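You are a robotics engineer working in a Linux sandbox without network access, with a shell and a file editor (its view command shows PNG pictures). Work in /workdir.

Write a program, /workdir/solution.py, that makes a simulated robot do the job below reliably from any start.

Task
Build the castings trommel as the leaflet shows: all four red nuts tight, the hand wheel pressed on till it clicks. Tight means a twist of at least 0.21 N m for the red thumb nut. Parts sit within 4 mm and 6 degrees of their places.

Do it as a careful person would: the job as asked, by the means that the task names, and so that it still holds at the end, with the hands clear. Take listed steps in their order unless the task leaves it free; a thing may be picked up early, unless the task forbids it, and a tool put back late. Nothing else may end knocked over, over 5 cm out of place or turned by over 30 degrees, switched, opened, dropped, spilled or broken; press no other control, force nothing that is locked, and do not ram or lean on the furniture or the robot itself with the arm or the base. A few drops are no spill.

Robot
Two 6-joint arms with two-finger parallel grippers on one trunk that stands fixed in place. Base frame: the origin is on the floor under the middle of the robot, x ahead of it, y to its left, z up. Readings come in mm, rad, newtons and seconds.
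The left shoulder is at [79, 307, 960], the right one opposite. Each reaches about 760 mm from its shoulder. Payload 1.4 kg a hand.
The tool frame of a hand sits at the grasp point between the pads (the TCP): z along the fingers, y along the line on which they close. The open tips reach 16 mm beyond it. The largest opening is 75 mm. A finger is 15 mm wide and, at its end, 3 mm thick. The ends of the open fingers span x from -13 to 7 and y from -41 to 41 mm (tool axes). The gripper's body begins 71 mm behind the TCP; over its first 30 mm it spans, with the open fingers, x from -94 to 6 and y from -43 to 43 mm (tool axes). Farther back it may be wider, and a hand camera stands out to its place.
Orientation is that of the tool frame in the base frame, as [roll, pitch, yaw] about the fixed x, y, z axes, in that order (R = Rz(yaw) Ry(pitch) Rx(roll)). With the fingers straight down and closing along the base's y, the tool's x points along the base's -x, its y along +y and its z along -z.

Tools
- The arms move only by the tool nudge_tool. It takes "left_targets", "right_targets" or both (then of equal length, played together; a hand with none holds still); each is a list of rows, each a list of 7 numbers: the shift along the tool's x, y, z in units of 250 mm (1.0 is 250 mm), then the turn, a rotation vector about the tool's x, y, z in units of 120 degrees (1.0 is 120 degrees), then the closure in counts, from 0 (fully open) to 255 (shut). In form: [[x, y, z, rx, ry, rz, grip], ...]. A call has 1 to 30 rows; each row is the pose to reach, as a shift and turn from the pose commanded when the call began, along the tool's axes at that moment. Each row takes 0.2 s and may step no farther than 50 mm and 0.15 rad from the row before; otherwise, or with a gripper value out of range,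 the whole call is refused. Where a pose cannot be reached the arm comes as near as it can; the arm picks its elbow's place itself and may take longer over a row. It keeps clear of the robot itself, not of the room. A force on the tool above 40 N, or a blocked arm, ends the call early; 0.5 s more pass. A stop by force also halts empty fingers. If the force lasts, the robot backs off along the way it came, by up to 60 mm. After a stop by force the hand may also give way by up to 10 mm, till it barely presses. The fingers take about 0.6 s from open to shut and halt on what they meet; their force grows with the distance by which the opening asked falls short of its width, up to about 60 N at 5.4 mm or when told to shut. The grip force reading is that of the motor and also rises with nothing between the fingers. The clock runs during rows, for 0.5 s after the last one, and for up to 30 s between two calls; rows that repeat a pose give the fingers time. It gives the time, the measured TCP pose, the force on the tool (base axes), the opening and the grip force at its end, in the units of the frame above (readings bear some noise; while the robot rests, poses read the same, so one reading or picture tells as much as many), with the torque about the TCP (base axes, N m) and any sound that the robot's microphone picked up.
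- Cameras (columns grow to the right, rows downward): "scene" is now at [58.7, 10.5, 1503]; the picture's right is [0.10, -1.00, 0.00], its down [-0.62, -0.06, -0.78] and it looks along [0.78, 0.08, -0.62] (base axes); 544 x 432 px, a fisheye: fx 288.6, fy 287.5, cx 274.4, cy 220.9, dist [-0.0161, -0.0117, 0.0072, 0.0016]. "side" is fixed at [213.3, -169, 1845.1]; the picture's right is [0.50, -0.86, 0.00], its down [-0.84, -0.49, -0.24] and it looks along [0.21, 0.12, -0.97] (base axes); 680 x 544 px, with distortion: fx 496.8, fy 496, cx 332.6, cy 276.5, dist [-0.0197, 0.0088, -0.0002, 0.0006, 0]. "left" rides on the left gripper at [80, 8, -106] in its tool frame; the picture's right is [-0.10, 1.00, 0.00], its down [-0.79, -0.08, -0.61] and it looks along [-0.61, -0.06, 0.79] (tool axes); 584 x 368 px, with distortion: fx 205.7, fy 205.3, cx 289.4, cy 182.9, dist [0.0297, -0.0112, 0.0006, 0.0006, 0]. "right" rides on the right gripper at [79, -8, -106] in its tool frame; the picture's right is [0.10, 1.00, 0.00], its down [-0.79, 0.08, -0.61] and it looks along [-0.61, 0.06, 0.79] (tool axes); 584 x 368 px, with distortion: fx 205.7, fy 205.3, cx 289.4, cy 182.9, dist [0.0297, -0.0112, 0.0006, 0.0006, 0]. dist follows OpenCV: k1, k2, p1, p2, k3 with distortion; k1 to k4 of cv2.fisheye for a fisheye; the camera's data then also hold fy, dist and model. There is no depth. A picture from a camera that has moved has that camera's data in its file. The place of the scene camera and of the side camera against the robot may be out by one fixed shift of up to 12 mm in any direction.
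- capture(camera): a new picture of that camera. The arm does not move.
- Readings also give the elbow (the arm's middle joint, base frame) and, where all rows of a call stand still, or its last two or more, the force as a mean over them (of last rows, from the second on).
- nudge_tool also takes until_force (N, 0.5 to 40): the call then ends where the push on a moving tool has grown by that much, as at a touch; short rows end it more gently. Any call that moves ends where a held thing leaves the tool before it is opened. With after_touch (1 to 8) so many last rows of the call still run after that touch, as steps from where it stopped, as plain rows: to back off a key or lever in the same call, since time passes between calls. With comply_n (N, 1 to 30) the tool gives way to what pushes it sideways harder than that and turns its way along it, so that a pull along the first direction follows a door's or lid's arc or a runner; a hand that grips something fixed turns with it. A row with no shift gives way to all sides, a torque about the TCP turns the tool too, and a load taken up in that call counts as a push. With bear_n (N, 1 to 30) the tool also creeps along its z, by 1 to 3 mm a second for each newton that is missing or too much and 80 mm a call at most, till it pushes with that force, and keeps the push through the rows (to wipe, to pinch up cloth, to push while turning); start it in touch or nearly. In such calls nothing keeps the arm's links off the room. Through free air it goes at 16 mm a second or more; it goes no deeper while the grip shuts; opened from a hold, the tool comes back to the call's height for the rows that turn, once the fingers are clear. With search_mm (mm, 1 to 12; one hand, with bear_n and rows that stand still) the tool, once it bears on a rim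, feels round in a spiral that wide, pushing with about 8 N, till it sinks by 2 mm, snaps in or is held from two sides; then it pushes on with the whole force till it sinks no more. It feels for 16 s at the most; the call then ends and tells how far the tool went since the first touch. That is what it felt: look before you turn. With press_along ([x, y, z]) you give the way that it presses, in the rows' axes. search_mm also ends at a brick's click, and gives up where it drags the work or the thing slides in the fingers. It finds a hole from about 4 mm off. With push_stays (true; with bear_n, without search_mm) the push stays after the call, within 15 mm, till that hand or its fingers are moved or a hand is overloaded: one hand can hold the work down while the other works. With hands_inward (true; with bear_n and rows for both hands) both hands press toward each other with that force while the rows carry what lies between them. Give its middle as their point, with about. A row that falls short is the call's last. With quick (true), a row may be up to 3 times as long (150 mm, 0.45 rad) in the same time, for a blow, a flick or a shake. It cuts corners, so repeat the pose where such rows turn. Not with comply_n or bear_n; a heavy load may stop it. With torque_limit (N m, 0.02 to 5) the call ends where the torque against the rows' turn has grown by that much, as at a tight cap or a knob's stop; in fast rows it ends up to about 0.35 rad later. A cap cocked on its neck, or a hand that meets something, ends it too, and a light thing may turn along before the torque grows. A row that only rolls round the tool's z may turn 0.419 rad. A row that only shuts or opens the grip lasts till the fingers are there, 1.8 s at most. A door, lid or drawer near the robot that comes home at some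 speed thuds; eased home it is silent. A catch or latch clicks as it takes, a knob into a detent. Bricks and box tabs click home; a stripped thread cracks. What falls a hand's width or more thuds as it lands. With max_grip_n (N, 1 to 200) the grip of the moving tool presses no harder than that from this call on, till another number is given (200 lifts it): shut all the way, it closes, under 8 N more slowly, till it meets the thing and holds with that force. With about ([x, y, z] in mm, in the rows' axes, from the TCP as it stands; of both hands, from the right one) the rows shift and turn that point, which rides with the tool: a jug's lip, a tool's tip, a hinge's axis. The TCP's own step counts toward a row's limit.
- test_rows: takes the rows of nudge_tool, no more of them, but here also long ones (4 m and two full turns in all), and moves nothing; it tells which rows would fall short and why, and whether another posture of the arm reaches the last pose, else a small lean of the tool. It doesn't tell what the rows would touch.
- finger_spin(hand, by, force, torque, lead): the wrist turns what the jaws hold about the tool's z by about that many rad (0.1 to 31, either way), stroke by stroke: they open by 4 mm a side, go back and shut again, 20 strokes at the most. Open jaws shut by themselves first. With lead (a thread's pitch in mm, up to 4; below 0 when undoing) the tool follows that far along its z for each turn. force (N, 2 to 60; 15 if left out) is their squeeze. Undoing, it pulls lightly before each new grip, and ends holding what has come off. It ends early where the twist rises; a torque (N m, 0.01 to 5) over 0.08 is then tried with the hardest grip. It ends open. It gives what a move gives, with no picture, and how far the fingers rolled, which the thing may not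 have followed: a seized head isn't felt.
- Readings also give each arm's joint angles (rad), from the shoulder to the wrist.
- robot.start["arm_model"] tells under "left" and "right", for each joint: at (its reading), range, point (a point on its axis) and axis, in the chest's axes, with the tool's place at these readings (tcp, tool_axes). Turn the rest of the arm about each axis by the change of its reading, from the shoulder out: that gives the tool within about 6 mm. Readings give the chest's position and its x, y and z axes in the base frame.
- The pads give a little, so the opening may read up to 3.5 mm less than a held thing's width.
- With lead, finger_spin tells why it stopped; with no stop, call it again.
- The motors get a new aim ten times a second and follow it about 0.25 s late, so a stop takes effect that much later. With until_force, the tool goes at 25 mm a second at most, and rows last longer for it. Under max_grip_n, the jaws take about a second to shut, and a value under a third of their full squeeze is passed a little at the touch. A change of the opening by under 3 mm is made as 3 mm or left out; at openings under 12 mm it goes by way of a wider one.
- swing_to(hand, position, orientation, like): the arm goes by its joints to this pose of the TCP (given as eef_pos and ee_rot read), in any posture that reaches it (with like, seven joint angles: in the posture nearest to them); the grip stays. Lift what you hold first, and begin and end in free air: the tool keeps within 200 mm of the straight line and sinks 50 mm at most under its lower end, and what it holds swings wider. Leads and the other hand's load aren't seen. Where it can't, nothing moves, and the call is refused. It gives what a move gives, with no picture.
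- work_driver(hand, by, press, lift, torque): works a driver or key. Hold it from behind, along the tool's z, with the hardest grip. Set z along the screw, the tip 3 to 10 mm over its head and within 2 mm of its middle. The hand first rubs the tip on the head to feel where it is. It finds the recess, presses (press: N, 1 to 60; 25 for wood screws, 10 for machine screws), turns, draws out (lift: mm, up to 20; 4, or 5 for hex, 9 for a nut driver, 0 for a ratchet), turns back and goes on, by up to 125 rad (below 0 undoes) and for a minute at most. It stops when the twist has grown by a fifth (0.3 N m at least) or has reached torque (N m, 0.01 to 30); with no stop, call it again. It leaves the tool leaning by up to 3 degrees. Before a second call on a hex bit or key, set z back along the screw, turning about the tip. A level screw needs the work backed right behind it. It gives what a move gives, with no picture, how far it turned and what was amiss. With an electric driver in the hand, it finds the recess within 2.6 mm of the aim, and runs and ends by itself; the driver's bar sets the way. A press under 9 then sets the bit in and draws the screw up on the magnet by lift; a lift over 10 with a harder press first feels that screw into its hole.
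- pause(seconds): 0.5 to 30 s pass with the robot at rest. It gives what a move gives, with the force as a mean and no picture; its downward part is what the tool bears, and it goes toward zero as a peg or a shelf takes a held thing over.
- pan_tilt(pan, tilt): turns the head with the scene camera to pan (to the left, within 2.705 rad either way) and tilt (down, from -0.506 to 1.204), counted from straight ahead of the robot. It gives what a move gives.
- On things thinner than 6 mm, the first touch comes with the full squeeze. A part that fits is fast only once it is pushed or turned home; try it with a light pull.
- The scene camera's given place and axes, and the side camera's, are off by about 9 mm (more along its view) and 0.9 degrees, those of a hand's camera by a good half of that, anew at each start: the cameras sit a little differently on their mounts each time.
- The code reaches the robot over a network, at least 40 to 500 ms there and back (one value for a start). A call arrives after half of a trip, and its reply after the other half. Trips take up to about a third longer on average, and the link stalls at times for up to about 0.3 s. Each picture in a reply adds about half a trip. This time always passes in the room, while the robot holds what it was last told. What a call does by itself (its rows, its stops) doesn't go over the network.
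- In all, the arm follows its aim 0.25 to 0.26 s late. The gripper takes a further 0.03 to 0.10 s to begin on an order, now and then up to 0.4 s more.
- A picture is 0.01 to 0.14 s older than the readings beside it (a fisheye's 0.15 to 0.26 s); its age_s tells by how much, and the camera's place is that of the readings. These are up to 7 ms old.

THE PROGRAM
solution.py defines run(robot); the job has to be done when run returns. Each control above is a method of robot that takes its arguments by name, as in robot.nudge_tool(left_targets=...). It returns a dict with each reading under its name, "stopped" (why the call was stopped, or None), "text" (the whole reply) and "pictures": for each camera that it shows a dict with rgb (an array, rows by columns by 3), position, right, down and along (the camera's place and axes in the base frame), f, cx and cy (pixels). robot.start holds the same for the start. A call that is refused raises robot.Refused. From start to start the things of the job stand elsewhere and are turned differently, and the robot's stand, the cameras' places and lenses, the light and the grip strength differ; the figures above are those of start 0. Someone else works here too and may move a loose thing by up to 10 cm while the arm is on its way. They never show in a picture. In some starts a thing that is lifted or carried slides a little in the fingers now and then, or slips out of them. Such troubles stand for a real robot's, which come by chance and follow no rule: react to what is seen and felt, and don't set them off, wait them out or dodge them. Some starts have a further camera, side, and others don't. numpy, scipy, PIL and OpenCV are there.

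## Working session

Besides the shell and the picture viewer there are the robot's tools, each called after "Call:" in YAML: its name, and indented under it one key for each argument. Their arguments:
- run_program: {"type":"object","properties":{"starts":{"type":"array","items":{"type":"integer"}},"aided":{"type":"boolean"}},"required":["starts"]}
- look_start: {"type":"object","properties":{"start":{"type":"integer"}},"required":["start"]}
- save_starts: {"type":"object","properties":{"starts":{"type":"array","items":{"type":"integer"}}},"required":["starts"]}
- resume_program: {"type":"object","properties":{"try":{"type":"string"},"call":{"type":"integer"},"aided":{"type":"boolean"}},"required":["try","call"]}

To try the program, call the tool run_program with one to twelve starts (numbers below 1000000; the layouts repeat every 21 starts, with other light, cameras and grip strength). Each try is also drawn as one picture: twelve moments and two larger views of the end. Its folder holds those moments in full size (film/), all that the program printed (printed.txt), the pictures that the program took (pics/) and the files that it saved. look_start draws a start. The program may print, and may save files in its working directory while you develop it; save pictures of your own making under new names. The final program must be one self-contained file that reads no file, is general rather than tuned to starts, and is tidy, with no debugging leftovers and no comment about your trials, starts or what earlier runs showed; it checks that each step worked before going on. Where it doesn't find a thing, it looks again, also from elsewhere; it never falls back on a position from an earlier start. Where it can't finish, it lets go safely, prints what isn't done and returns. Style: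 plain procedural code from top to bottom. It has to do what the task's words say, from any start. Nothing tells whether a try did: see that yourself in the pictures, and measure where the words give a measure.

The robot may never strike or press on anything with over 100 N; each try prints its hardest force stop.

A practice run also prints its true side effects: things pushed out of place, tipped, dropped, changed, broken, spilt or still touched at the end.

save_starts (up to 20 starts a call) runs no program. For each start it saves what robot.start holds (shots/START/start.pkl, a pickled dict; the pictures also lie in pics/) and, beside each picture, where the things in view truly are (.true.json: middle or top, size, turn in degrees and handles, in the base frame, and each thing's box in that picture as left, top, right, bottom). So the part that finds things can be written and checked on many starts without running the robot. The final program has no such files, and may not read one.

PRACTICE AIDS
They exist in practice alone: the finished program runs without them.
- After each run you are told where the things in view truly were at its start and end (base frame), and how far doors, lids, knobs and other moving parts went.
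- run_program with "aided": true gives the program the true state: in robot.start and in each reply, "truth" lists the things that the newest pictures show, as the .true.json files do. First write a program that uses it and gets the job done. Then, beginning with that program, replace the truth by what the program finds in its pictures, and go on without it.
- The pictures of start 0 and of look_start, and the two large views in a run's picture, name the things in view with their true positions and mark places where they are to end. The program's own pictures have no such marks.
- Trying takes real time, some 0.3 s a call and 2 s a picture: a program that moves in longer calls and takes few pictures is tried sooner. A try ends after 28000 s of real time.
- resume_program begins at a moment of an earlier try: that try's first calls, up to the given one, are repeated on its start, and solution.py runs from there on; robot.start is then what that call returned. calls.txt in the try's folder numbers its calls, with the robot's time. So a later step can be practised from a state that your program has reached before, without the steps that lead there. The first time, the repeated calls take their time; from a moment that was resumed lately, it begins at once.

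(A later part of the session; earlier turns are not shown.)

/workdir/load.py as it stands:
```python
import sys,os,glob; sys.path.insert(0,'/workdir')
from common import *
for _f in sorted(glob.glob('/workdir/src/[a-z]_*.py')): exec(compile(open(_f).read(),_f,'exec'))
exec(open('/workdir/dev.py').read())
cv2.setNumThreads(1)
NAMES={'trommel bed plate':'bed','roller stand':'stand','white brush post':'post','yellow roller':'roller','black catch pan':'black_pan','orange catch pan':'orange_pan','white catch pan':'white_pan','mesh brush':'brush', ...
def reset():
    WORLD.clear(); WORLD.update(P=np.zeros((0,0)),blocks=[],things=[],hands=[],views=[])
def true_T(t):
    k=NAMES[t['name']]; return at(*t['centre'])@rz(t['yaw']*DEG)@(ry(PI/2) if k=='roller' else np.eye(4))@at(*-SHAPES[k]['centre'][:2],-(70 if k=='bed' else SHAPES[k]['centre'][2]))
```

```bash
cd /workdir && cat src/j_act.py src/k_job.py dev/harness.py dev/x3.py build.sh lg.sh
```

```text
# ---------------------------------------------------------------- taking and setting

ROUND = ('nut', 'roller', 'post', 'drum', 'wheel')
PADS = 9 * Z


def in_fingers(thing, hand, slide, turn):
    """The covariance of a held thing that may slide and turn between the pads."""
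    A = recentre(apply(hand['T'], PADS), centre_of(thing))
    return A @ turned(spread(slide, min(0.4 * slide, 0.5), slide, min(turn, 1.0), turn, min(turn, 1.0)), hand['T']) @ A.T


def take_hold(thing, hand, G):
    """The fingers have shut on the thing, which squares it to their pads."""
    free = np.array([1, 0, 1, 0, 1, 0])
    A = recentre(apply(hand['T'], PADS), centre_of(thing)) @ np.kron(np.eye(2), hand['T'][:3, :3])
    T = hand['T'] @ twist(free * twist_of(inv(hand['T']) @ thing['T'] @ G, PADS), PADS) @ inv(G)
    suppose(thing, T, in_fingers(thing, hand, 1.0, 1.2), thing, hand, A * free @ inv(A))
    hand.update(holds=thing, grip=hand['width'])


def sight(hand, thing, loose=NUDGED):
    """Measures a thing that is not held with the hand's camera. Tells whether it is there."""
    thing['found'] = measure(look(hand['camera'], thing), [thing], 0.33, loose)['good']
    return thing['found']


def reach_for(hand, thing, grasp, opening):
    """Puts the open fingers round the thing, with the tool at this pose in the thing's frame."""
    tool = thing['T'] @ grasp
    travel(hand, joints_for(hand, shifted(tool, way_back(tool))), opening)
    if not sight(hand, thing):
        raise RuntimeError('the ' + thing['kind'] + ' is not where it was')
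    level_out(thing)
    tool = thing['T'] @ grasp
    approach(hand, shifted(tool, way_back(tool, 20)), way_back(tool, 20))
    approach(hand, tool, way_back(tool, 20), free=False)
    note('at grasp', miss=inv(tool)[:3, :3] @ (hand['T'] - tool)[:3, 3])


def pick_up(thing, plan):
    hand = plan['hand']
    park(other_hand(hand))
    reach_for(hand, thing, plan['tool'], plan['opening'])
    set_fingers(hand, SHUT, max_grip_n=200)
    note('shut', width=hand['width'], due=plan['width'])
    if abs(hand['width'] + 1 - plan['width']) > 4:
        open_up(hand)
        thing['found'] = False
        raise RuntimeError('the fingers missed the ' + thing['kind'])
    take_hold(thing, hand, plan['G'])
    skin = apply(thing['T'], skin_of(thing))
    lift = next((h for h in (40, 70, 100) if gaps(skin + h * Z, 0.0, things_of(*LANDMARKS)).min() > 4), 140)
    glide(hand, shifted(hand['T'], lift * Z), 8)


def open_up(hand):
    """Eases the arm, opens the fingers as far as there is room and draws them back."""
    thing, hand['holds'] = hand['holds'], None
    openings = np.minimum(hand['width'] + np.array([15, 12, 9, 7]), 75)
    room = clearance(hand, np.array([hand['q']] * 4), openings, obstacles(), alone=True)
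    rows = rows_to(hand['aim'], [plain_pose(hand, hand['q'])] * 5)
    opening = openings[np.minimum(room, min(room[-1] - 0.3, 1)).argmax()]
    if thing:
        suppose(thing, thing['T'], spread(1, 1, 1.5, 1.5, 1.5, 1.5), thing)
    play([(hand, rows, np.r_[np.full(len(rows) - 3, hand['opening']), np.full(3, opening)])])
    glide(hand, shifted(hand['T'], way_back(hand['T'])))


def watch(thing, view):
    """Checks in the view of the hand that holds it whether the thing has slid or swung in the fingers."""
    hand, scene = thing['hand'], [other for other in scene_of(view['camera']) if other is not thing]
    pivot, options = hand['T'] @ at(*PADS), []
    for swing, slide, turn in [(0, 0.2, 0.3)] + [(a, 3.5, 8) for a in np.arange(-4, 5) * 16 * DEG]:
        trial = dict(thing, T=pivot @ ry(swing) @ inv(pivot) @ thing['T'])
        fit = match(view, [trial], scene + [trial], centre_of(trial), doubt(thing, view['camera']) + in_fingers(trial, hand, slide, turn), 2, 200)
        options.append((fit['score'] - 0.07 * (slide > 1) - 0.04 * abs(swing), twist(fit['d'], fit['centre']) @ trial['T']))
    best = max(options, key=lambda option: option[0])
    note('watch', s=np.array([o[0] for o in options]) * 100, moved=twist_of(inv(hand['T']) @ best[1] @ inv(thing['T']) @ hand['T'], PADS) / [1, 1, 1, DEG, DEG, DEG])
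    if best[0] < 0.27:
        lose(hand)
    if best is not options[0]:
        suppose(thing, best[1], in_fingers(thing, hand, 1.5, 2.5), hand, hand)
    return best is not options[0]


def onlooker(hand, point, axis):
    """Takes the free hand to where its camera sees this point beside the other hand's work. Tells whether there is such a place."""
    worker, count = other_hand(hand), 2500
    bearing, tilt, roll, u, v, distance = RANDOM.uniform((-PI, 0, -PI, -0.7, -0.65, 150), (PI, 1.5, PI, 0.7, -0.2, 330), (count, 6)).T
    tools = rz(bearing) @ ry(PI - tilt) @ rz(roll)
    sights = ((tools @ hand['camera']['local'])[:, :3, :3] @ unit(np.c_[u, v, np.ones(count)])[..., None])[..., 0]
    eyes = point - distance[:, None] * sights
    q = joints_for(hand, shifted(tools, eyes - (tools @ hand['camera']['local'])[:, :3, 3]))
    alike = unit(np.cross(sights, axis)) @ unit(np.cross(point - worker['camera']['T'][:3, 3], axis))
    costs = distance / 100 + alike ** 2 + 3 * (sights @ axis + 0.45 * axis[2]) ** 2 + np.where(joint_room(q) > 0.1, 0, np.inf)
    balls, things = balls_of(worker, worker['q'][None], worker['width'])[0], obstacles()
    for k in np.argsort(costs)[:min(150, np.isfinite(costs).sum())]:
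        line = eyes[k] + np.arange(0, distance[k] - 25, 5)[:, None] * sights[k]
        if (gaps(line, 0.0, things).min() > 6 and (norm(line[:, None] - balls) - RADII).min() > 6
                and clearance(hand, q[k][None], hand['opening'], things + [worker['holds']])[0] > 28):
            travel(hand, q[k])
            return True
    return False


def tool_at(thing, goal, height):
    """The pose of the tool that holds the thing this high over its place."""
    return goal['base']['T'] @ at(z=height) @ goal['place'] @ inv(thing['local'])


def offset_of(thing, goal):
    return (inv(goal['base']['T']) @ thing['T'] - goal['place'])[:3, 3]


def like_places(thing, goal):
    return goal['place'] @ (spins(24) if thing['kind'] == 'nut' else ALIKE[thing['kind']])


def axis_of(goal):
    return goal['base']['T'][:3, 2]


def misfit(thing, goal):
    """How far the thing is from its place: the shift of its middle and its turn."""
    places = goal['base']['T'] @ like_places(thing, goal)
    nearest = places[(places[:, :3, :3] * thing['T'][:3, :3]).sum((1, 2)).argmax()]
    turn = angle(nearest[:3, 2], thing['T'][:3, 2]) if thing['kind'] in ROUND else norm(logr(thing['T'] @ inv(nearest)))
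    return centre_of(thing) - apply(nearest, thing['shape']['centre']), turn


def bring_over(thing, goal):
    """Carries the held thing to a little over its place. Returns the goal, turned as the grasp suits it."""
    hand, height = thing['hand'], goal['entry'] + 22
    for _ in range(3):
        places, grasp = like_places(thing, goal), dict(G=inv(thing['local']), width=hand['width'])
        costs = sum(np.minimum(place_costs(hand, thing, goal['base']['T'] @ at(z=slack) @ places, axis_of(goal) * (height - slack), [grasp]), 100)
                    for slack in (0, 3))
        if costs.min() >= 200:
            break
        goal = dict(goal, place=places[costs.argmin()])
        travel(hand, joints_for(hand, tool_at(thing, goal, height)))
        view = look(hand['camera'], goal['base'])
        watch(thing, view)
        measure(view, [thing], 0.3)
        if misfit(thing, goal)[1] < 10 * DEG:
            return goal
    raise RuntimeError('the ' + thing['kind'] + ' has swung too far in the fingers')


def rub(hand, tool, axis, length, width, force, turn=0.0, count=27):
    """Presses against the axis and rubs to and fro about this tool pose, in strokes along the way that the arm gives most."""
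    J = np.cross(axis, jacobian(hand, hand['q'])[:3].T)
    across, k = np.linalg.eigh(J.T / STIFFNESS @ J)[1][:, -1] * RANDOM.choice([1, -1]), np.arange(count) + 1
    shifts = np.outer(length * np.sin(k * PI / 3), np.cross(axis, across)) + np.outer(np.linspace(-width, width, count), across)
    poses = [twist(np.r_[shift, axis * turn * np.sin(n * PI / 4.5)], tool[:3, 3]) @ tool for n, shift in zip(k, shifts)]
    follow(hand, leading(hand, poses + [tool, shifted(tool, -0.5 * axis)], -force * axis))


def enter(thing, goal):
    """Sets the held thing onto its stud or into its socket: by sight, and by rubbing where it comes down on the rim."""
    hand, axis, entry = thing['hand'], axis_of(goal), goal['entry']
    helper, helped, inside = other_hand(hand), False, max(entry - 4, 2.5)
    for attempt in range(7):
        approach(hand, tool_at(thing, goal, entry + 6), 12 * axis)
        if not helped and (attempt or thing['kind'] in ('post', 'hopper', 'wheel')):
            helped = onlooker(helper, apply(goal['base']['T'], goal['place'][:3, 3] + (entry + 3) * Z), axis)
        view = look(hand['camera'], goal['base'])
        if watch(thing, view):
            measure(view, [thing], 0.3)
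        if helped:
            measure(look(helper['camera'], goal['base']), [thing], 0.3, in_fingers(thing, hand, 0.5, 0.7))
        note('hover', off=offset_of(thing, goal) - entry * Z, helped=helped)
        approach(hand, tool_at(thing, goal, entry - 1.5), 11 * axis, 5, force=-2.5 * axis)
        note('peck', off=offset_of(thing, goal) - entry * Z)
        for size in (1.0, 1.5)[:1 + attempt]:
            height = offset_of(thing, goal)[2]
            if height > inside:
                rub(hand, tool_at(thing, goal, height), axis, 4.5 * size, 2 * size, 2.5)
                note('rub', off=offset_of(thing, goal) - entry * Z)
        offset = offset_of(thing, goal)
        if offset[2] < inside and norm(offset[:2]) < 8:
            return
    raise RuntimeError('the ' + thing['kind'] + ' does not go in')


def seat(thing, goal):
    """Lowers the held thing the rest of the way, and shakes it down where it sticks."""
    hand, axis = thing['hand'], axis_of(goal)
    glide(hand, tool_at(thing, goal, 0), 7, -2 * axis)
    note('down', off=offset_of(thing, goal))
    for force in (3, 4, 7):
        height = offset_of(thing, goal)[2]
        if height > 0.3 + 0.4 * force:
            rub(hand, tool_at(thing, goal, min(height / 2, 3)), axis, 2 + force, force / 2, force, 3 * DEG, 18)
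            note('shaken', off=offset_of(thing, goal))


def set_down(thing, goal):
    hand = thing['hand']
    goal = bring_over(thing, goal)
    enter(thing, goal)
    park(other_hand(hand))
    seat(thing, goal)
    open_up(hand)
    sight(hand, thing)
    note('left', good=thing['found'], shift=misfit(thing, goal)[0], turn=misfit(thing, goal)[1] / DEG)


def loose_goal(spot):
    return dict(base=the('table'), place=inv(the('table')['T']) @ spot, entry=9)


def fetch(thing, goal):
    """Takes the thing in a grasp with which it can go to its place, by way of a free spot if need be."""
    for _ in range(4):
        if not thing['found']:
            find_again(thing)
        plan = plan_transfer(thing, goal['base']['T'] @ at(z=1) @ like_places(thing, goal), axis_of(goal) * (goal['entry'] + 22))
        note('plan ' + thing['kind'], hand=plan['hand']['name'], cost=plan['total'], k=plan['number'], spot=plan['spot'] is not None)
        pick_up(thing, plan)
        if plan['spot'] is None:
            return
        set_down(thing, loose_goal(plan['spot']))
    raise RuntimeError('the ' + thing['kind'] + ' could not be brought within reach')


def mount(thing, goal):
    fetch(thing, goal)
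    set_down(thing, goal)
    suppose(thing, thing['T'], np.zeros((6, 6)), thing, the('bed'))
    thing['place'] = goal['place']


# ---------------------------------------------------------------- nuts

def plan_strokes(nut, seat):
    """The hand, and the tool poses in the frame of the nut's seat, for the longest clear clockwise stroke."""
    grasps, options = np.array([grasp['G'] for grasp in GRASPS['nut']]), []
    poses = spins(48)[::-1, None] @ grasps
    for hand in WORLD['hands']:
        costs = tool_costs(hand, seat @ poses, 36.0, 8 * Z, obstacles(nut) + [ROOM], poses.size)
        for count in range(5, 26):
            rows = (np.arange(48)[:, None] + np.arange(count)) % 48
            worth = count * (1 - 0.3 * (grasps[:, 0, 2] ** 2 + grasps[:, 1, 2] ** 2)) / (1 + 0.2 * costs[rows].max(1))
            first, k = np.unravel_index(worth.argmax(), worth.shape)
            options.append((worth.max(), hand, poses[rows[first], k], (count, k, costs[rows[first], k].max())))
    worth, hand, stroke, info = max(options, key=lambda option: option[0])
    note('plan strokes', hand=hand['name'], cost=info[2], k=info[1] + 100 * info[0], spot=False)
    if worth == 0:
        raise RuntimeError('there is no room to turn a nut')
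    return hand, stroke


def twist_on(hand, point):
    """The clockwise twist in N m with which the arm bears about the upright through this point, from the lag of its joints."""
    rates = np.linalg.solve(recentre(hand['T'][:3, 3], point) @ jacobian(hand, hand['q']), [0, 0, 0, 0, 0, -1])
    return STIFFNESS * (plain_joints(hand, hand['aim']) - hand['q']) @ rates / 1000


# ---------------------------------------------------------------- the job

STEPS = ([('stand', at(*p, 14), 28.5) for p in STUDS] + [('nut', at(*p, 26 + 7.5), 9) for p in STUDS]
         + [('roller', at(x, y, 58.7) @ ry(PI / 2), 26) for x in (85, -85) for y in (42, -42)]
         + [('black_pan', at(-33.9, 0, 14), 5), ('orange_pan', at(33.9, 0, 14), 5), ('white_pan', at(126.2, 0, 14), 5)]
         + [('post', at(*p, 14), 126) for p in RODS] + [('brush', at(0, 67.2, 108), 32)] + [('nut', at(*p, 124 + 7.5), 9) for p in RODS]
         + [('drum', at(-90, 0, 115.8) @ ry(PI / 2), 5), ('hopper', at(-124.8, 0, 14), 24), ('wheel', at(z=192), 12)])


# ======== dev harness
import pickle, os, time, sys, traceback, glob
DEV = dict(n=0, f=open('log.txt', 'w', buffering=1), snaps=open('snaps.pkl', 'wb'), t=0, t0=time.time(), pending=None, truth=[], fits=[])
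np.set_printoptions(precision=1, suppress=True, linewidth=200)
cv2.setNumThreads(1)
START = int(os.getcwd().split('start')[-1].split('_')[0])
def note(tag, **k):
    DEV['f'].write('%4d %5.0f %s %s\n' % (DEV['n'], DEV['t'], tag, ' '.join('%s=%s' % (a, '%.2f' % b if isinstance(b, float) else b) for a, b in k.items())))
def _flush():
    p = DEV['pending']
    if p:
        p.update(cam=p['cam']['T'], things=[(t['kind'], t['T'], bool(t['hand'])) for t in known()], hands=[(h['T'], h['width'], h['q'], h['errors']) for h in WORLD['hands']], fits=DEV['fits'])
        pickle.dump(p, DEV['snaps']); DEV['snaps'].flush()
        note('  .pic', c=p['name'], f=' '.join('%s:%.2f(%.1f)' % f for f in DEV['fits']))
    DEV.update(pending=None, fits=[])
_call = call
def call(name, **k):
    _flush()
    r = _call(name, **k); DEV['n'] += 1; DEV['t'] = r.get('t', DEV['t'])
    if r.get('stopped') or 'out of reach' in r['text'] or any(w in r['text'] for w in ('heard', 'sound', 'click', 'thud', 'crack')) or name == 'finger_spin' or 'search_mm' in k:
        note('!! ' + name, stopped=r.get('stopped'), text=' | '.join(l for l in r['text'].split('\n') if not any(l.startswith(a) for a in ('left_', 'right_', 'chest', 't:', 'head'))))
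    if name == 'capture':
        pic = r['pictures'][k['camera']]
        cam = WORLD.get('head', dict(T=None)) if k['camera'] == 'scene' else WORLD['hands'][k['camera'] == 'right']['camera']
        DEV['pending'] = dict(n=DEV['n'], name=k['camera'], cam=cam, truth=r.get('truth'), pic={a: b for a, b in pic.items() if a != 'rgb'}, png=cv2.imencode('.png', pic['rgb'], [16, 1])[1])
    else:
        pickle.dump(dict(n=DEV['n'], call=name, k=k, r={a: b for a, b in r.items() if a not in ('pictures', 'truth')}, q=[h['q'] for h in WORLD['hands']], aim=[h.get('aim') for h in WORLD['hands']]), DEV['snaps'])
    return r
_measure = measure
def measure(view, group, *a, **k):
    f = _measure(view, group, *a, **k)
    DEV['fits'].append((group[0].get('kind', 'fing')[:5] + '+' * (len(group) > 1), f['score'], norm(f['d'][:3])))
    return f
def checkpoint(tag):
    _flush(); keep = {k: v for k, v in WORLD.items() if k not in ('robot', 'views')}
    pickle.dump(keep, open('cp_%d.pkl' % DEV['n'], 'wb')); note('== ' + tag, real='%.0f' % (time.time() - DEV['t0']), cpu='%.0f' % time.process_time())
def begin(robot, resume=None):
    WORLD['robot'] = robot
    if robot.start.get('t', 1) > 0:
        WORLD.update(pickle.load(open(resume, 'rb'))); DEV['n'] = int(resume.split('cp_')[-1][:-4])
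        for t in WORLD['things']: t['shape'] = SHAPES[t['kind']]
        return True
    add_hands(robot.start)
    for kind in ['table', 'leaflet', *LANDMARKS] + KIT: add_thing(kind)
    take_stock()
    note('found', r=' '.join('%s%s' % (t['kind'][:3], '%.0f' % (100 * max(r[0] for r in t['results'])) if t.get('results') else '') + '?' * (not t['found']) for t in WORLD['things']))
    checkpoint('stock')
def tried(f, *a, times=2):
    for _ in range(times):
        try:
            r = f(*a); checkpoint('done'); return r
        except RuntimeError as e:
            note('ERROR', e=e); checkpoint('error')
            if any(h['holds'] for h in WORLD['hands']): raise
def step(i):
    kind, place, entry = STEPS[i]
    return [t for t in things_of(kind) if t['place'] is None][0], dict(base=the('drum' if kind == 'wheel' else 'bed'), place=place, entry=entry)
def do(i):
    t, goal = step(i); tried(mount, t, goal); return t
def run(robot):
    try: experiment(robot)
    except Exception: note('CRASH', e=traceback.format_exc())
    _flush(); DEV['snaps'].close()
def nut_height(hand, nut, seat):
    bed = the('bed'); L = inv(seat) @ inv(bed['T']) @ nut['T']
    suppose(nut, bed['T'] @ seat @ at(z=L[2, 3]) @ rz(yaw_of(L)), spread(0.4, 0.4, 1.5, 0.7, 0.7, 15), bed, bed)
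    f = measure(look(hand['camera'], bed), [nut], 0.3); L = inv(seat) @ inv(bed['T']) @ nut['T']
    return np.r_[L[2, 3], wrap(yaw_of(L), PI / 3) / DEG, f['score'] * 100]
def tight_test(i, light, top):
    nut = do(i); bed = the('bed'); seat = nut['place'] @ at(z=-7.5)
    hand, stroke = plan_strokes(nut, bed['T'] @ seat); park(other_hand(hand))
    poses = lambda: bed['T'] @ seat @ at(z=1) @ stroke
    point = lambda: (bed['T'] @ seat)[:3, 3]
    miss = lambda k: twist_of(hand['T'] @ inv(poses()[k]), point() + 11 * Z) / [1, 1, 1, DEG, DEG, DEG]
    travel(hand, joints_for(hand, shifted(poses()[0], way_back(poses()[0]))), 38); note('before', h=nut_height(hand, nut, seat))
    approach(hand, shifted(poses()[0], 25 * Z), 15 * Z); approach(hand, poses()[0], 25 * Z); checkpoint('at nut'); hits = 0
    for n in range(14):
        h = nut_height(hand, nut, seat); m0 = miss(0)
        set_fingers(hand, SHUT, max_grip_n=light); w = hand['width']
        follow(hand, leading(hand, poses()[1:], -1.5 * Z), torque_limit=1.0); M = twist_on(hand, point())
        note('stroke', h=h, m0=m0, m1=miss(-1), M=M, w=np.array([w, hand['width']]))
        play([(hand, [hand['aim']] * 2, 38.0)])
        follow(hand, leading(hand, np.r_[poses()[-2:0:-1], [between(poses()[1], poses()[0], s) for s in (0.7, 1)]]), torque_limit=1.0)
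        hits += M > 0.17 or h[0] < 0.3
        if hits >= 2: break
    note('final', h=nut_height(hand, nut, seat)); set_fingers(hand, SHUT, max_grip_n=200); T0 = hand['T']; out = []
    for k in range(1, 25):
        follow(hand, leading(hand, [twist(np.r_[0, 0, 0, 0, 0, -0.025 * k], point()) @ T0])); M = twist_on(hand, point())
        out.append('%.1f:%.2f/%.2f' % (-logr(hand['T'] @ inv(T0))[2] / DEG, M, hand['torque'][2]))
        if M > top: break
    note('creep', r=' '.join(out)); open_up(hand); note('after', h=nut_height(hand, nut, seat)); checkpoint('tight')
def wheel_test():
    for i in (0, 1, 4, 5, 6, 7, 16): do(i)
    wheel, goal = step(18); drum = the('drum'); fetch(wheel, goal); hand = wheel['hand']; helper = other_hand(hand)
    goal = bring_over(wheel, goal); axis = axis_of(goal); checkpoint('over')
    approach(hand, tool_at(wheel, goal, 20), 12 * axis)
    if onlooker(helper, apply(drum['T'], 207 * Z), axis):
        v = look(helper['camera'], drum); measure(v, [drum], 0.3); measure(v, [wheel], 0.3, in_fingers(wheel, hand, 0.5, 0.7))
    costs, tools = best_picks(helper, drum, [0]); reach_for(helper, drum, inv(drum['T']) @ tools[costs.argmin()], 28); set_fingers(helper, SHUT, max_grip_n=200)
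    H = helper['T']; follow(helper, leading(helper, [shifted(H, -Z)] * 2, -8 * Z)); checkpoint('held')
    measure(look(hand['camera'], drum), [drum], 0.3, NUDGED); axis = axis_of(goal)
    approach(hand, tool_at(wheel, goal, 18), 11 * axis); note('hover', off=offset_of(wheel, goal))
    approach(hand, tool_at(wheel, goal, 10.5), 11 * axis, 5, force=-2.5 * axis); note('peck', off=offset_of(wheel, goal)); look(helper['camera'], drum)
    rub(hand, tool_at(wheel, goal, offset_of(wheel, goal)[2]), axis, 6, 2.5, 3); note('rub', off=offset_of(wheel, goal)); look(helper['camera'], drum); checkpoint('rubbed')
    last = 3
    for F in (6, 10, 14, 18, 22, 26, 30):
        T = tool_at(wheel, goal, offset_of(wheel, goal)[2] - 1); fs = np.linspace(last, F, 4)[1:]; last = F
        moves = [(h, rows_to(h['aim'], plain_pose(h, np.array([leading(h, [P], f * w)[0] for f in fs]))), SHUT) for h, P, w in ((hand, T, -axis), (helper, H, 0.2 * axis - 0.6 * Z))]
        play(moves); note('press', F=F, off=offset_of(wheel, goal), tilt=misfit(wheel, goal)[1] / DEG, helper=(helper['T'] - H)[:3, 3])
        if offset_of(wheel, goal)[2] < -8: break
    look(helper['camera'], drum)
    play([(h, rows_to(h['aim'], [between(h['aim'], plain_pose(h, h['q']), s) for s in np.linspace(0.2, 1, 5)]), SHUT) for h in (hand, helper)]); note('eased', off=offset_of(wheel, goal))
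    open_up(hand); open_up(helper); sight(hand, drum); sight(hand, wheel); note('left', shift=misfit(wheel, goal)[0]); checkpoint('end')
def experiment(robot):
    begin(robot); k = (START - 33) // 21
    if k == 0: do(0); tight_test(2, 6, 0.5)
    if k == 1: do(1); tight_test(3, 10, 2.0)
    if k == 2: do(0); tight_test(2, 15, 1.0)
    if k == 3: do(1); tight_test(3, 6, 1.5)
    if k in (0, 1, 2, 3): do(8); do(9); do(10); do(17)
    if k in (4, 5, 6): do(11); do(12); do(13); tight_test(14 + k % 2, (8, 12, 25)[k - 4], 2.0)
    if k in (7, 8, 9): wheel_test()
    if k in (10, 11):
        for i in (17, 0, 1, 8, 9, 10, 2, 3): do(i)
#!/bin/bash
cd /workdir; cat src/[a-k]_*.py dev/harness.py "$@" > solution.py; python3 -m py_compile solution.py && wc -l solution.py
#!/bin/bash
# lg.sh RUN START [from] [width]
awk -v f=${3:-23} '$1>=f || /Error/' /workdir/runs/$1_start$2/log.txt | grep -v '^  File\|^    \+[~^a-z]\|\.pic\|^$\|Traceback\|== ' | sed 's/| \(left\|right\) joints allow[^]]*\]//g; s/  */ /g' | cut -c1-${4:-250}
```

```bash
cd /workdir && ls runs/ | tail -30; ./lg.sh 012 243 | head -70
```

```text
010_start12
010_start138
010_start159
010_start16
010_start33
010_start37
010_start54
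010_start58
010_start75
010_start96
011_start117
011_start138
011_start159
011_start180
011_start201
011_start222
011_start243
011_start264
011_start33
011_start54
011_start75
011_start96
012_start117
012_start138
012_start180
012_start201
012_start243
012_start33
012_start54
012_start75
 26 67 at grasp miss=[ 0.1 -0. -0. ]
 27 68 shut width=55.40 due=56
 30 74 watch s=[42.2 15.1 21.8 31.7 36.5 38.6 38.4 31.6 23. 17.5] moved=[ 0.2 -0.6 1.6 -0.6 -1.9 -0.3]
 33 82 watch s=[44.8 29.2 23.7 31. 38.4 39.2 39.7 28.1 22.1 8.3] moved=[ 0.2 -0.3 0. -0.2 -0.3 0.1]
 34 82 hover off=[-1.1 1.9 4.4] helped=True
 35 88 peck off=[-0.2 -0.1 -0.4]
 36 94 rub off=[ 1. 0.1 -0.1]
 38 96 watch s=[41.6 17.5 23.3 33.4 36.7 39.3 37.9 31.4 23.4 10.7] moved=[-0. -0.3 0.9 -0.1 -0.3 0.5]
 39 96 hover off=[-0.4 0.1 6.2] helped=True
 40 101 peck off=[ 0.4 0.1 -0.2]
 41 108 rub off=[ 1.9 -0. -0. ]
 42 114 rub off=[ 1.5 0.5 -0.1]
 44 117 watch s=[43.7 17.1 23.4 33.3 37.4 39.3 37.9 27.4 19.6 8.3] moved=[ 0. -0.4 1.2 -0.1 -0.3 0.6]
 45 117 hover off=[0.5 0.5 5.9] helped=True
 46 122 peck off=[-0.1 0.1 -0.1]
 47 128 rub off=[0.6 0.1 0.1]
 48 135 rub off=[ 0.2 -0.2 -0.1]
 50 137 watch s=[41.1 16.3 21.9 36.7 38.3 39.7 40.5 39.5 19.8 7. ] moved=[ 0.1 -0.3 1.3 -0.1 -0.2 0.6]
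 51 137 hover off=[-0.4 -0.3 6.7] helped=True
 52 142 peck off=[-0.4 0.5 -0.2]
 53 148 rub off=[0.2 0.1 0.1]
 54 155 rub off=[ 0.1 0.6 -0.1]
 56 157 watch s=[41.8 17.9 23.5 32. 37.4 37.6 38.1 28.2 15. 15.1] moved=[ 0.1 -0.5 0.9 0. 0.1 0.7]
 57 157 hover off=[1.1 1. 7.5] helped=True
 58 162 peck off=[-0.5 0.2 0.1]
 59 168 rub off=[0.2 0.6 0.8]
 60 175 rub off=[0.1 0.9 0.6]
 62 178 watch s=[40. 16.6 25.3 32.6 37.9 37.3 39.4 27. 21.7 7.4] moved=[ 0.1 -0.4 1.1 0.1 0.3 0.5]
 63 178 hover off=[-0.6 -0.4 4.9] helped=True
 64 182 peck off=[-0.1 0.3 0.1]
 65 189 rub off=[1.4 0.7 1. ]
 66 196 rub off=[0.6 0.2 0.8]
 68 198 watch s=[40. 16.7 22.3 32.2 38.1 39.7 39.7 25.5 26.5 8.8] moved=[ 0.2 -0.4 0.9 0.2 0.2 0.5]
 69 198 hover off=[ 0.9 -0.2 6.6] helped=True
 70 203 peck off=[-0.9 -0.7 0.1]
 71 209 rub off=[ 1.3 -2.1 0.3]
 72 216 rub off=[-1.6 1.5 -5.6]
 74 222 down off=[-0.6 2. 1. ]
 77 226 left good=True shift=[ 1.1 -0.8 0.3] turn=1.64
 77 226 plan stand hand=left cost=3.59 k=45 spot=False
 81 235 at grasp miss=[ 0.8 0.4 -0.4]
 82 237 shut width=21.40 due=22
 86 250 watch s=[65.9 7.8 9.6 9.9 58.1 58.9 57.7 56.3 7.8 6.8] moved=[ 1. -0.4 -0.2 -0.6 0. -0.1]
 88 253 watch s=[66.4 7.8 7.6 8.2 58.9 59.8 58.6 57.9 9.9 7.6] moved=[ 0.1 -0.1 -0.1 -0.1 -0.1 -0.1]
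 88 253 hover off=[-1.6 -2.9 4.1] helped=False
 89 257 peck off=[ 0.5 -1. -8.5]
 90 259 down off=[-0.2 -0.2 -0.1]
 93 263 left good=True shift=[-0.2 0.4 1.2] turn=0.38
 93 263 plan stand hand=right cost=1.04 k=6 spot=False
 98 282 at grasp miss=[0.6 0.1 0.8]
 99 283 shut width=28.80 due=30
 102 291 watch s=[55.2 15.5 24.7 16.2 46.9 48. 44.1 33.3 17.3 30.7] moved=[-0.3 0.1 -0. 0.5 0.1 -0.1]
 104 294 watch s=[55.6 10.6 17.9 27. 47.5 48.7 47.5 25.5 17.6 19.5] moved=[-0. 0. -0.1 -0.1 0. 0.1]
 104 294 hover off=[ 6. -3.5 -0.1] helped=False
 105 299 peck off=[ 1.6 -2.3 -8.2]
 106 300 down off=[ 2.4 -0.2 4. ]
 107 305 shaken off=[-0. -0.5 2. ]
 108 310 shaken off=[ 1.7 -0.2 1.8]
 111 314 left good=True shift=[0.9 0.2 0.5] turn=0.31
 111 314 plan black_pan hand=right cost=0.58 k=35 spot=False
 115 324 at grasp miss=[ 0.1 -0.5 0.2]
 116 326 shut width=2.20 due=1.80
 119 334 watch s=[45.2 17.9 21.5 33.7 38.2 39.2 38.4 21.8 47.5 49.4] moved=[ 4.4 -0.2 -1.6 0.2 48. 1. ]
 119 334 ERROR e=the black_pan has swung too far in the fingers
RuntimeError: the black_pan has swung too far in the fingers
```

```bash
cd /workdir && ./lg.sh 012 54 | grep -A22 'plan black'; cat snap.py
```

```text
 161 346 plan black_pan hand=right cost=0.61 k=35 spot=False
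 166 362 at grasp miss=[-0.8 -0.5 -0.1]
 167 363 shut width=1.90 due=1.80
 170 372 watch s=[48.2 13. 19.5 19.6 41.8 43.2 41.1 49.4 49.4 50.8] moved=[-1.3 -0.6 0.9 -0.1 41.8 0.4]
 172 379 watch s=[17.4 42.5 43.8 45. 45.6 31.2 23. 21.9 16.8 9.3] moved=[ -1.3 1.3 0.5 1.8 -41.2 -0.5]
 174 384 watch s=[43. 17.8 19.3 38.3 39.8 41.1 39.6 47.7 51.7 50.5] moved=[-0.5 -0.5 2.5 -1.6 41.6 1. ]
 174 384 ERROR e=the black_pan has swung too far in the fingers
RuntimeError: the black_pan has swung too far in the fingers
# usage: python3 snap.py RUN n1 n2 ... [--k kind,kind] [--s scale] [--full] [--raw]
exec(open('/workdir/load.py').read())
def snaps(run):
    f=open(glob.glob('/workdir/runs/%s/snaps.pkl'%run)[0],'rb'); out=[]
    while True:
        try: out.append(pickle.load(f))
        except Exception: return out
def snap_view(p):
    pic=dict(p['pic'],rgb=cv2.imdecode(p['png'],1)); v=make_view(pic,p['name']); v['T']=p['cam'] if p['cam'] is not None else v['given']; return v
def snap_things(p):
    th=[dict(kind=k,shape=SHAPES[k],T=T,held=h) for k,T,h in p['things']]
    parts=[]
    if p['name'] in('left','right'):
        T,w=p['hands'][p['name']=='right'][:2]
        parts=[dict(kind='fing',held=False,shape=shape,T=T@at(0,side*w/2),mask=True,rim=-33) for side,shape in zip((1,-1,1,-1,0),FINGERS+FINGER_ROOTS+[PALM])]
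    return th,parts
if __name__=='__main__':
    import argparse
    a=argparse.ArgumentParser(); a.add_argument('run'); a.add_argument('n',type=int,nargs='+'); a.add_argument('--k',default=''); a.add_argument('--s',type=float,default=2); a.add_argument('--crop',default='142,40,442,300'); a.add_argument('--full',action='store_true'); a.add_argument('--raw',action='store_true'); a.add_argument('--cols',type=int,default=2); a.add_argument('--o',default='tmp/v.png')
    a=a.parse_args(); S={p['n']:p for p in snaps(a.run) if 'png' in p}; ims=[]
    for n in a.n:
        p=S[n]; v=snap_view(p); th,parts=snap_things(p)
        g=[t for t in th+parts[:2] if (t['kind'] in a.k.split(',') if a.k else t['kind'] not in('table','leaflet'))]
        crop=(0,0,*v['rgb'].shape[1::-1]) if a.full else tuple(map(int,a.crop.split(',')))
        if a.raw: g=[dict(th[0],T=at(0,0,-9000),shape=SHAPES['nut'])]
        ims.append(label(overlay(v,g,th+parts,a.s,crop),n))
    save(a.o,grid(ims,a.cols))
```

```bash
cd /workdir && export OMP_NUM_THREADS=1 OPENBLAS_NUM_THREADS=1; grep '\.pic' runs/012_start243/log.txt | sed -n '10,18p;30,50p'; python3 snap.py 012_start243 33 34 68 69 113 119 --full --s 1.3
```

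```text
  24    61   .pic c=left f=fing+:0.89(0.1) left_:0.61(1.5) hoppe:0.53(2.1)
  30    74   .pic c=left f=bed:0.60(1.9) hoppe:0.43(1.9)
  33    82   .pic c=left f=bed:0.59(1.3)
  34    82   .pic c=right f=fing+:0.80(0.6) bed+:0.46(5.0) bed:0.49(3.2) hoppe:0.47(2.5)
  38    96   .pic c=left f=bed:0.59(1.2)
  39    96   .pic c=right f=fing+:0.79(0.5) bed:0.50(1.0) hoppe:0.47(0.5)
  44   117   .pic c=left f=bed:0.59(0.8)
  45   117   .pic c=right f=fing+:0.78(0.4) bed:0.51(0.8) hoppe:0.48(0.1)
  50   137   .pic c=left f=bed:0.59(0.6)
  93   263   .pic c=left f=bed:0.59(1.2) stand:0.66(1.6)
  96   276   .pic c=right f=left_:0.47(5.0) left_:0.48(3.0) stand:0.52(1.1)
 102   291   .pic c=right f=bed:0.56(1.8) stand:0.58(0.4)
 104   294   .pic c=right f=bed:0.52(2.2)
 111   314   .pic c=right f=bed:0.53(0.4) stand:0.58(2.6)
 113   319   .pic c=right f=right:0.63(4.0) black:0.45(1.8)
 119   334   .pic c=right f=bed:0.54(2.5) black:0.59(0.7)
```

View /workdir/tmp/v.png

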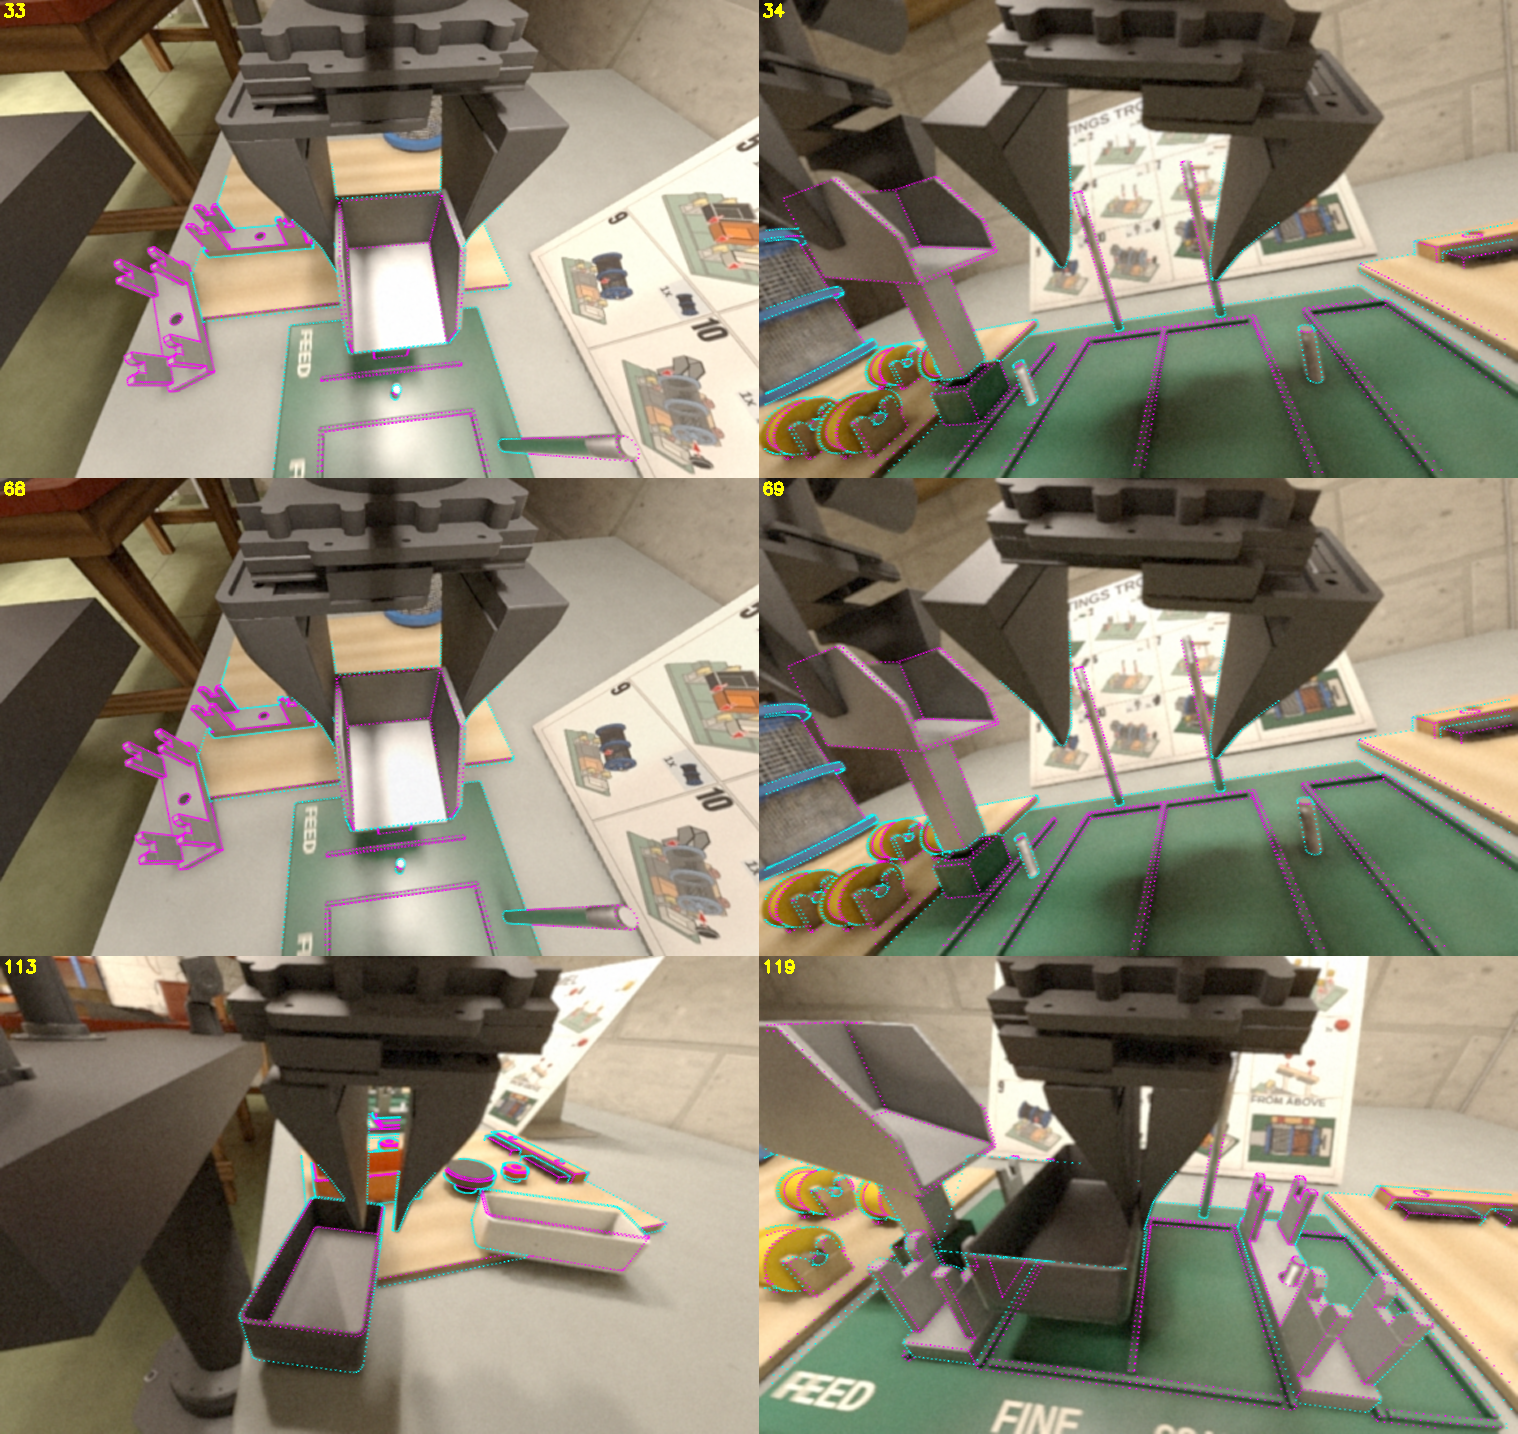

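```bash
cd /workdir && export OMP_NUM_THREADS=1 OPENBLAS_NUM_THREADS=1; for s in 33 75; do ./lg.sh 012 $s | grep -A14 'plan hopper' | grep -v watch | cut -c1-120; done; grep -A60 'plan wheel' runs/012_start180/log.txt | cut -c1-170
```

```text
 137 309 plan hopper hand=left cost=0.03 k=19 spot=False
 142 322 at grasp miss=[ 1.4 -0. 1.9]
 143 324 shut width=55.30 due=56
 150 340 hover off=[ 3.8 -3.7 1.9] helped=True
 151 345 peck off=[ 0.1 -3.9 -7.3]
 153 352 down off=[-0.5 -3.3 -1.5]
 156 356 left good=True shift=[-1.5 0.3 -0. ] turn=1.62
 151 307 plan hopper hand=left cost=0.03 k=19 spot=False
 156 320 at grasp miss=[-0.7 -0.4 -0.3]
 157 322 shut width=55.30 due=56
 164 338 hover off=[2.2 1.5 4.6] helped=True
 165 342 peck off=[-1.7 1.7 -3.4]
 166 349 rub off=[-0.2 1.4 -7.6]
 168 356 down off=[-1. 1.5 -0.7]
 171 359 left good=True shift=[ 1. 0.5 -0.3] turn=1.76
 131   258 plan wheel hand=right cost=0.89 k=2 spot=False
 134   265   .pic c=right f=fing+:0.85(0.4) right:0.63(2.3) bed:0.87(1.1) wheel:0.42(1.8)
 136   270 at grasp miss=[0.3 0.3 0.1]
 137   272 shut width=52.10 due=54.40
 140   279 watch s=[34.9 20.3 25.3 25.1 28.6 30.4 31.2 30.5 12.4 12.3] moved=[0.4 0.5 1.1 0.4 0.7 0.3]
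 140   279   .pic c=right f=bed:0.50(3.2) bed:0.49(2.4) wheel:0.35(2.4)
 140   279 == over real=458 cpu=36
 144   290   .pic c=left f=bed:0.68(2.1) drum:0.62(1.1) wheel:0.66(3.6)
 146   297   .pic c=left f=bed:0.66(2.4) drum:0.57(1.4)
 148   302 at grasp miss=[-1.4  0.1 -0.8]
 150   304 == held real=499 cpu=37
 151   304   .pic c=right f=bed:0.49(0.8) drum:0.42(2.4)
 152   306 hover off=[ 0.  -0.7 17.1]
 153   309 peck off=[-1.4 -1.1  6.4]
 154   309   .pic c=left f=bed:0.63(2.7)
 155   316 rub off=[-1.6 -1.3  0.7]
 156   316   .pic c=left f=bed:0.63(1.4)
 156   316 == rubbed real=542 cpu=37
 157   317 press F=6 off=[-1.5 -0.8 -3.8] tilt=0.58 helper=[-0.8  0.2  1.1]
 158   318 press F=10 off=[-3.  -1.  -9.5] tilt=1.10 helper=[-0.6  3.3  1.1]
 159   318   .pic c=left f=bed:0.48(1.9)
 160   320 eased off=[-1.7 -0.3 -6.2]
 165   327   .pic c=right f=fing+:0.60(0.3) bed:0.50(1.7) drum:0.63(0.6)
 166   327 left shift=[-0.3 11.6  1.3]
 166   327   .pic c=right f=fing+:0.60(0.2) bed:0.54(0.7) wheel:0.61(6.5)
 166   327 == end real=575 cpu=38
```

```bash
cd /workdir && export OMP_NUM_THREADS=1 OPENBLAS_NUM_THREADS=1; python3 snap.py 012_start180 140 144 151 154 159 166 --full --s 1.3 --k drum,wheel; cat runs/012_start180/printed.txt | tail -5; ls runs/012_start180
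```

```text
calls.txt
cp_100.pkl
cp_115.pkl
cp_131.pkl
cp_140.pkl
cp_150.pkl
cp_156.pkl
cp_166.pkl
cp_22.pkl
cp_38.pkl
cp_54.pkl
cp_69.pkl
cp_84.pkl
film
film.png
log.txt
pics
printed.txt
snaps.pkl
solution.py
```

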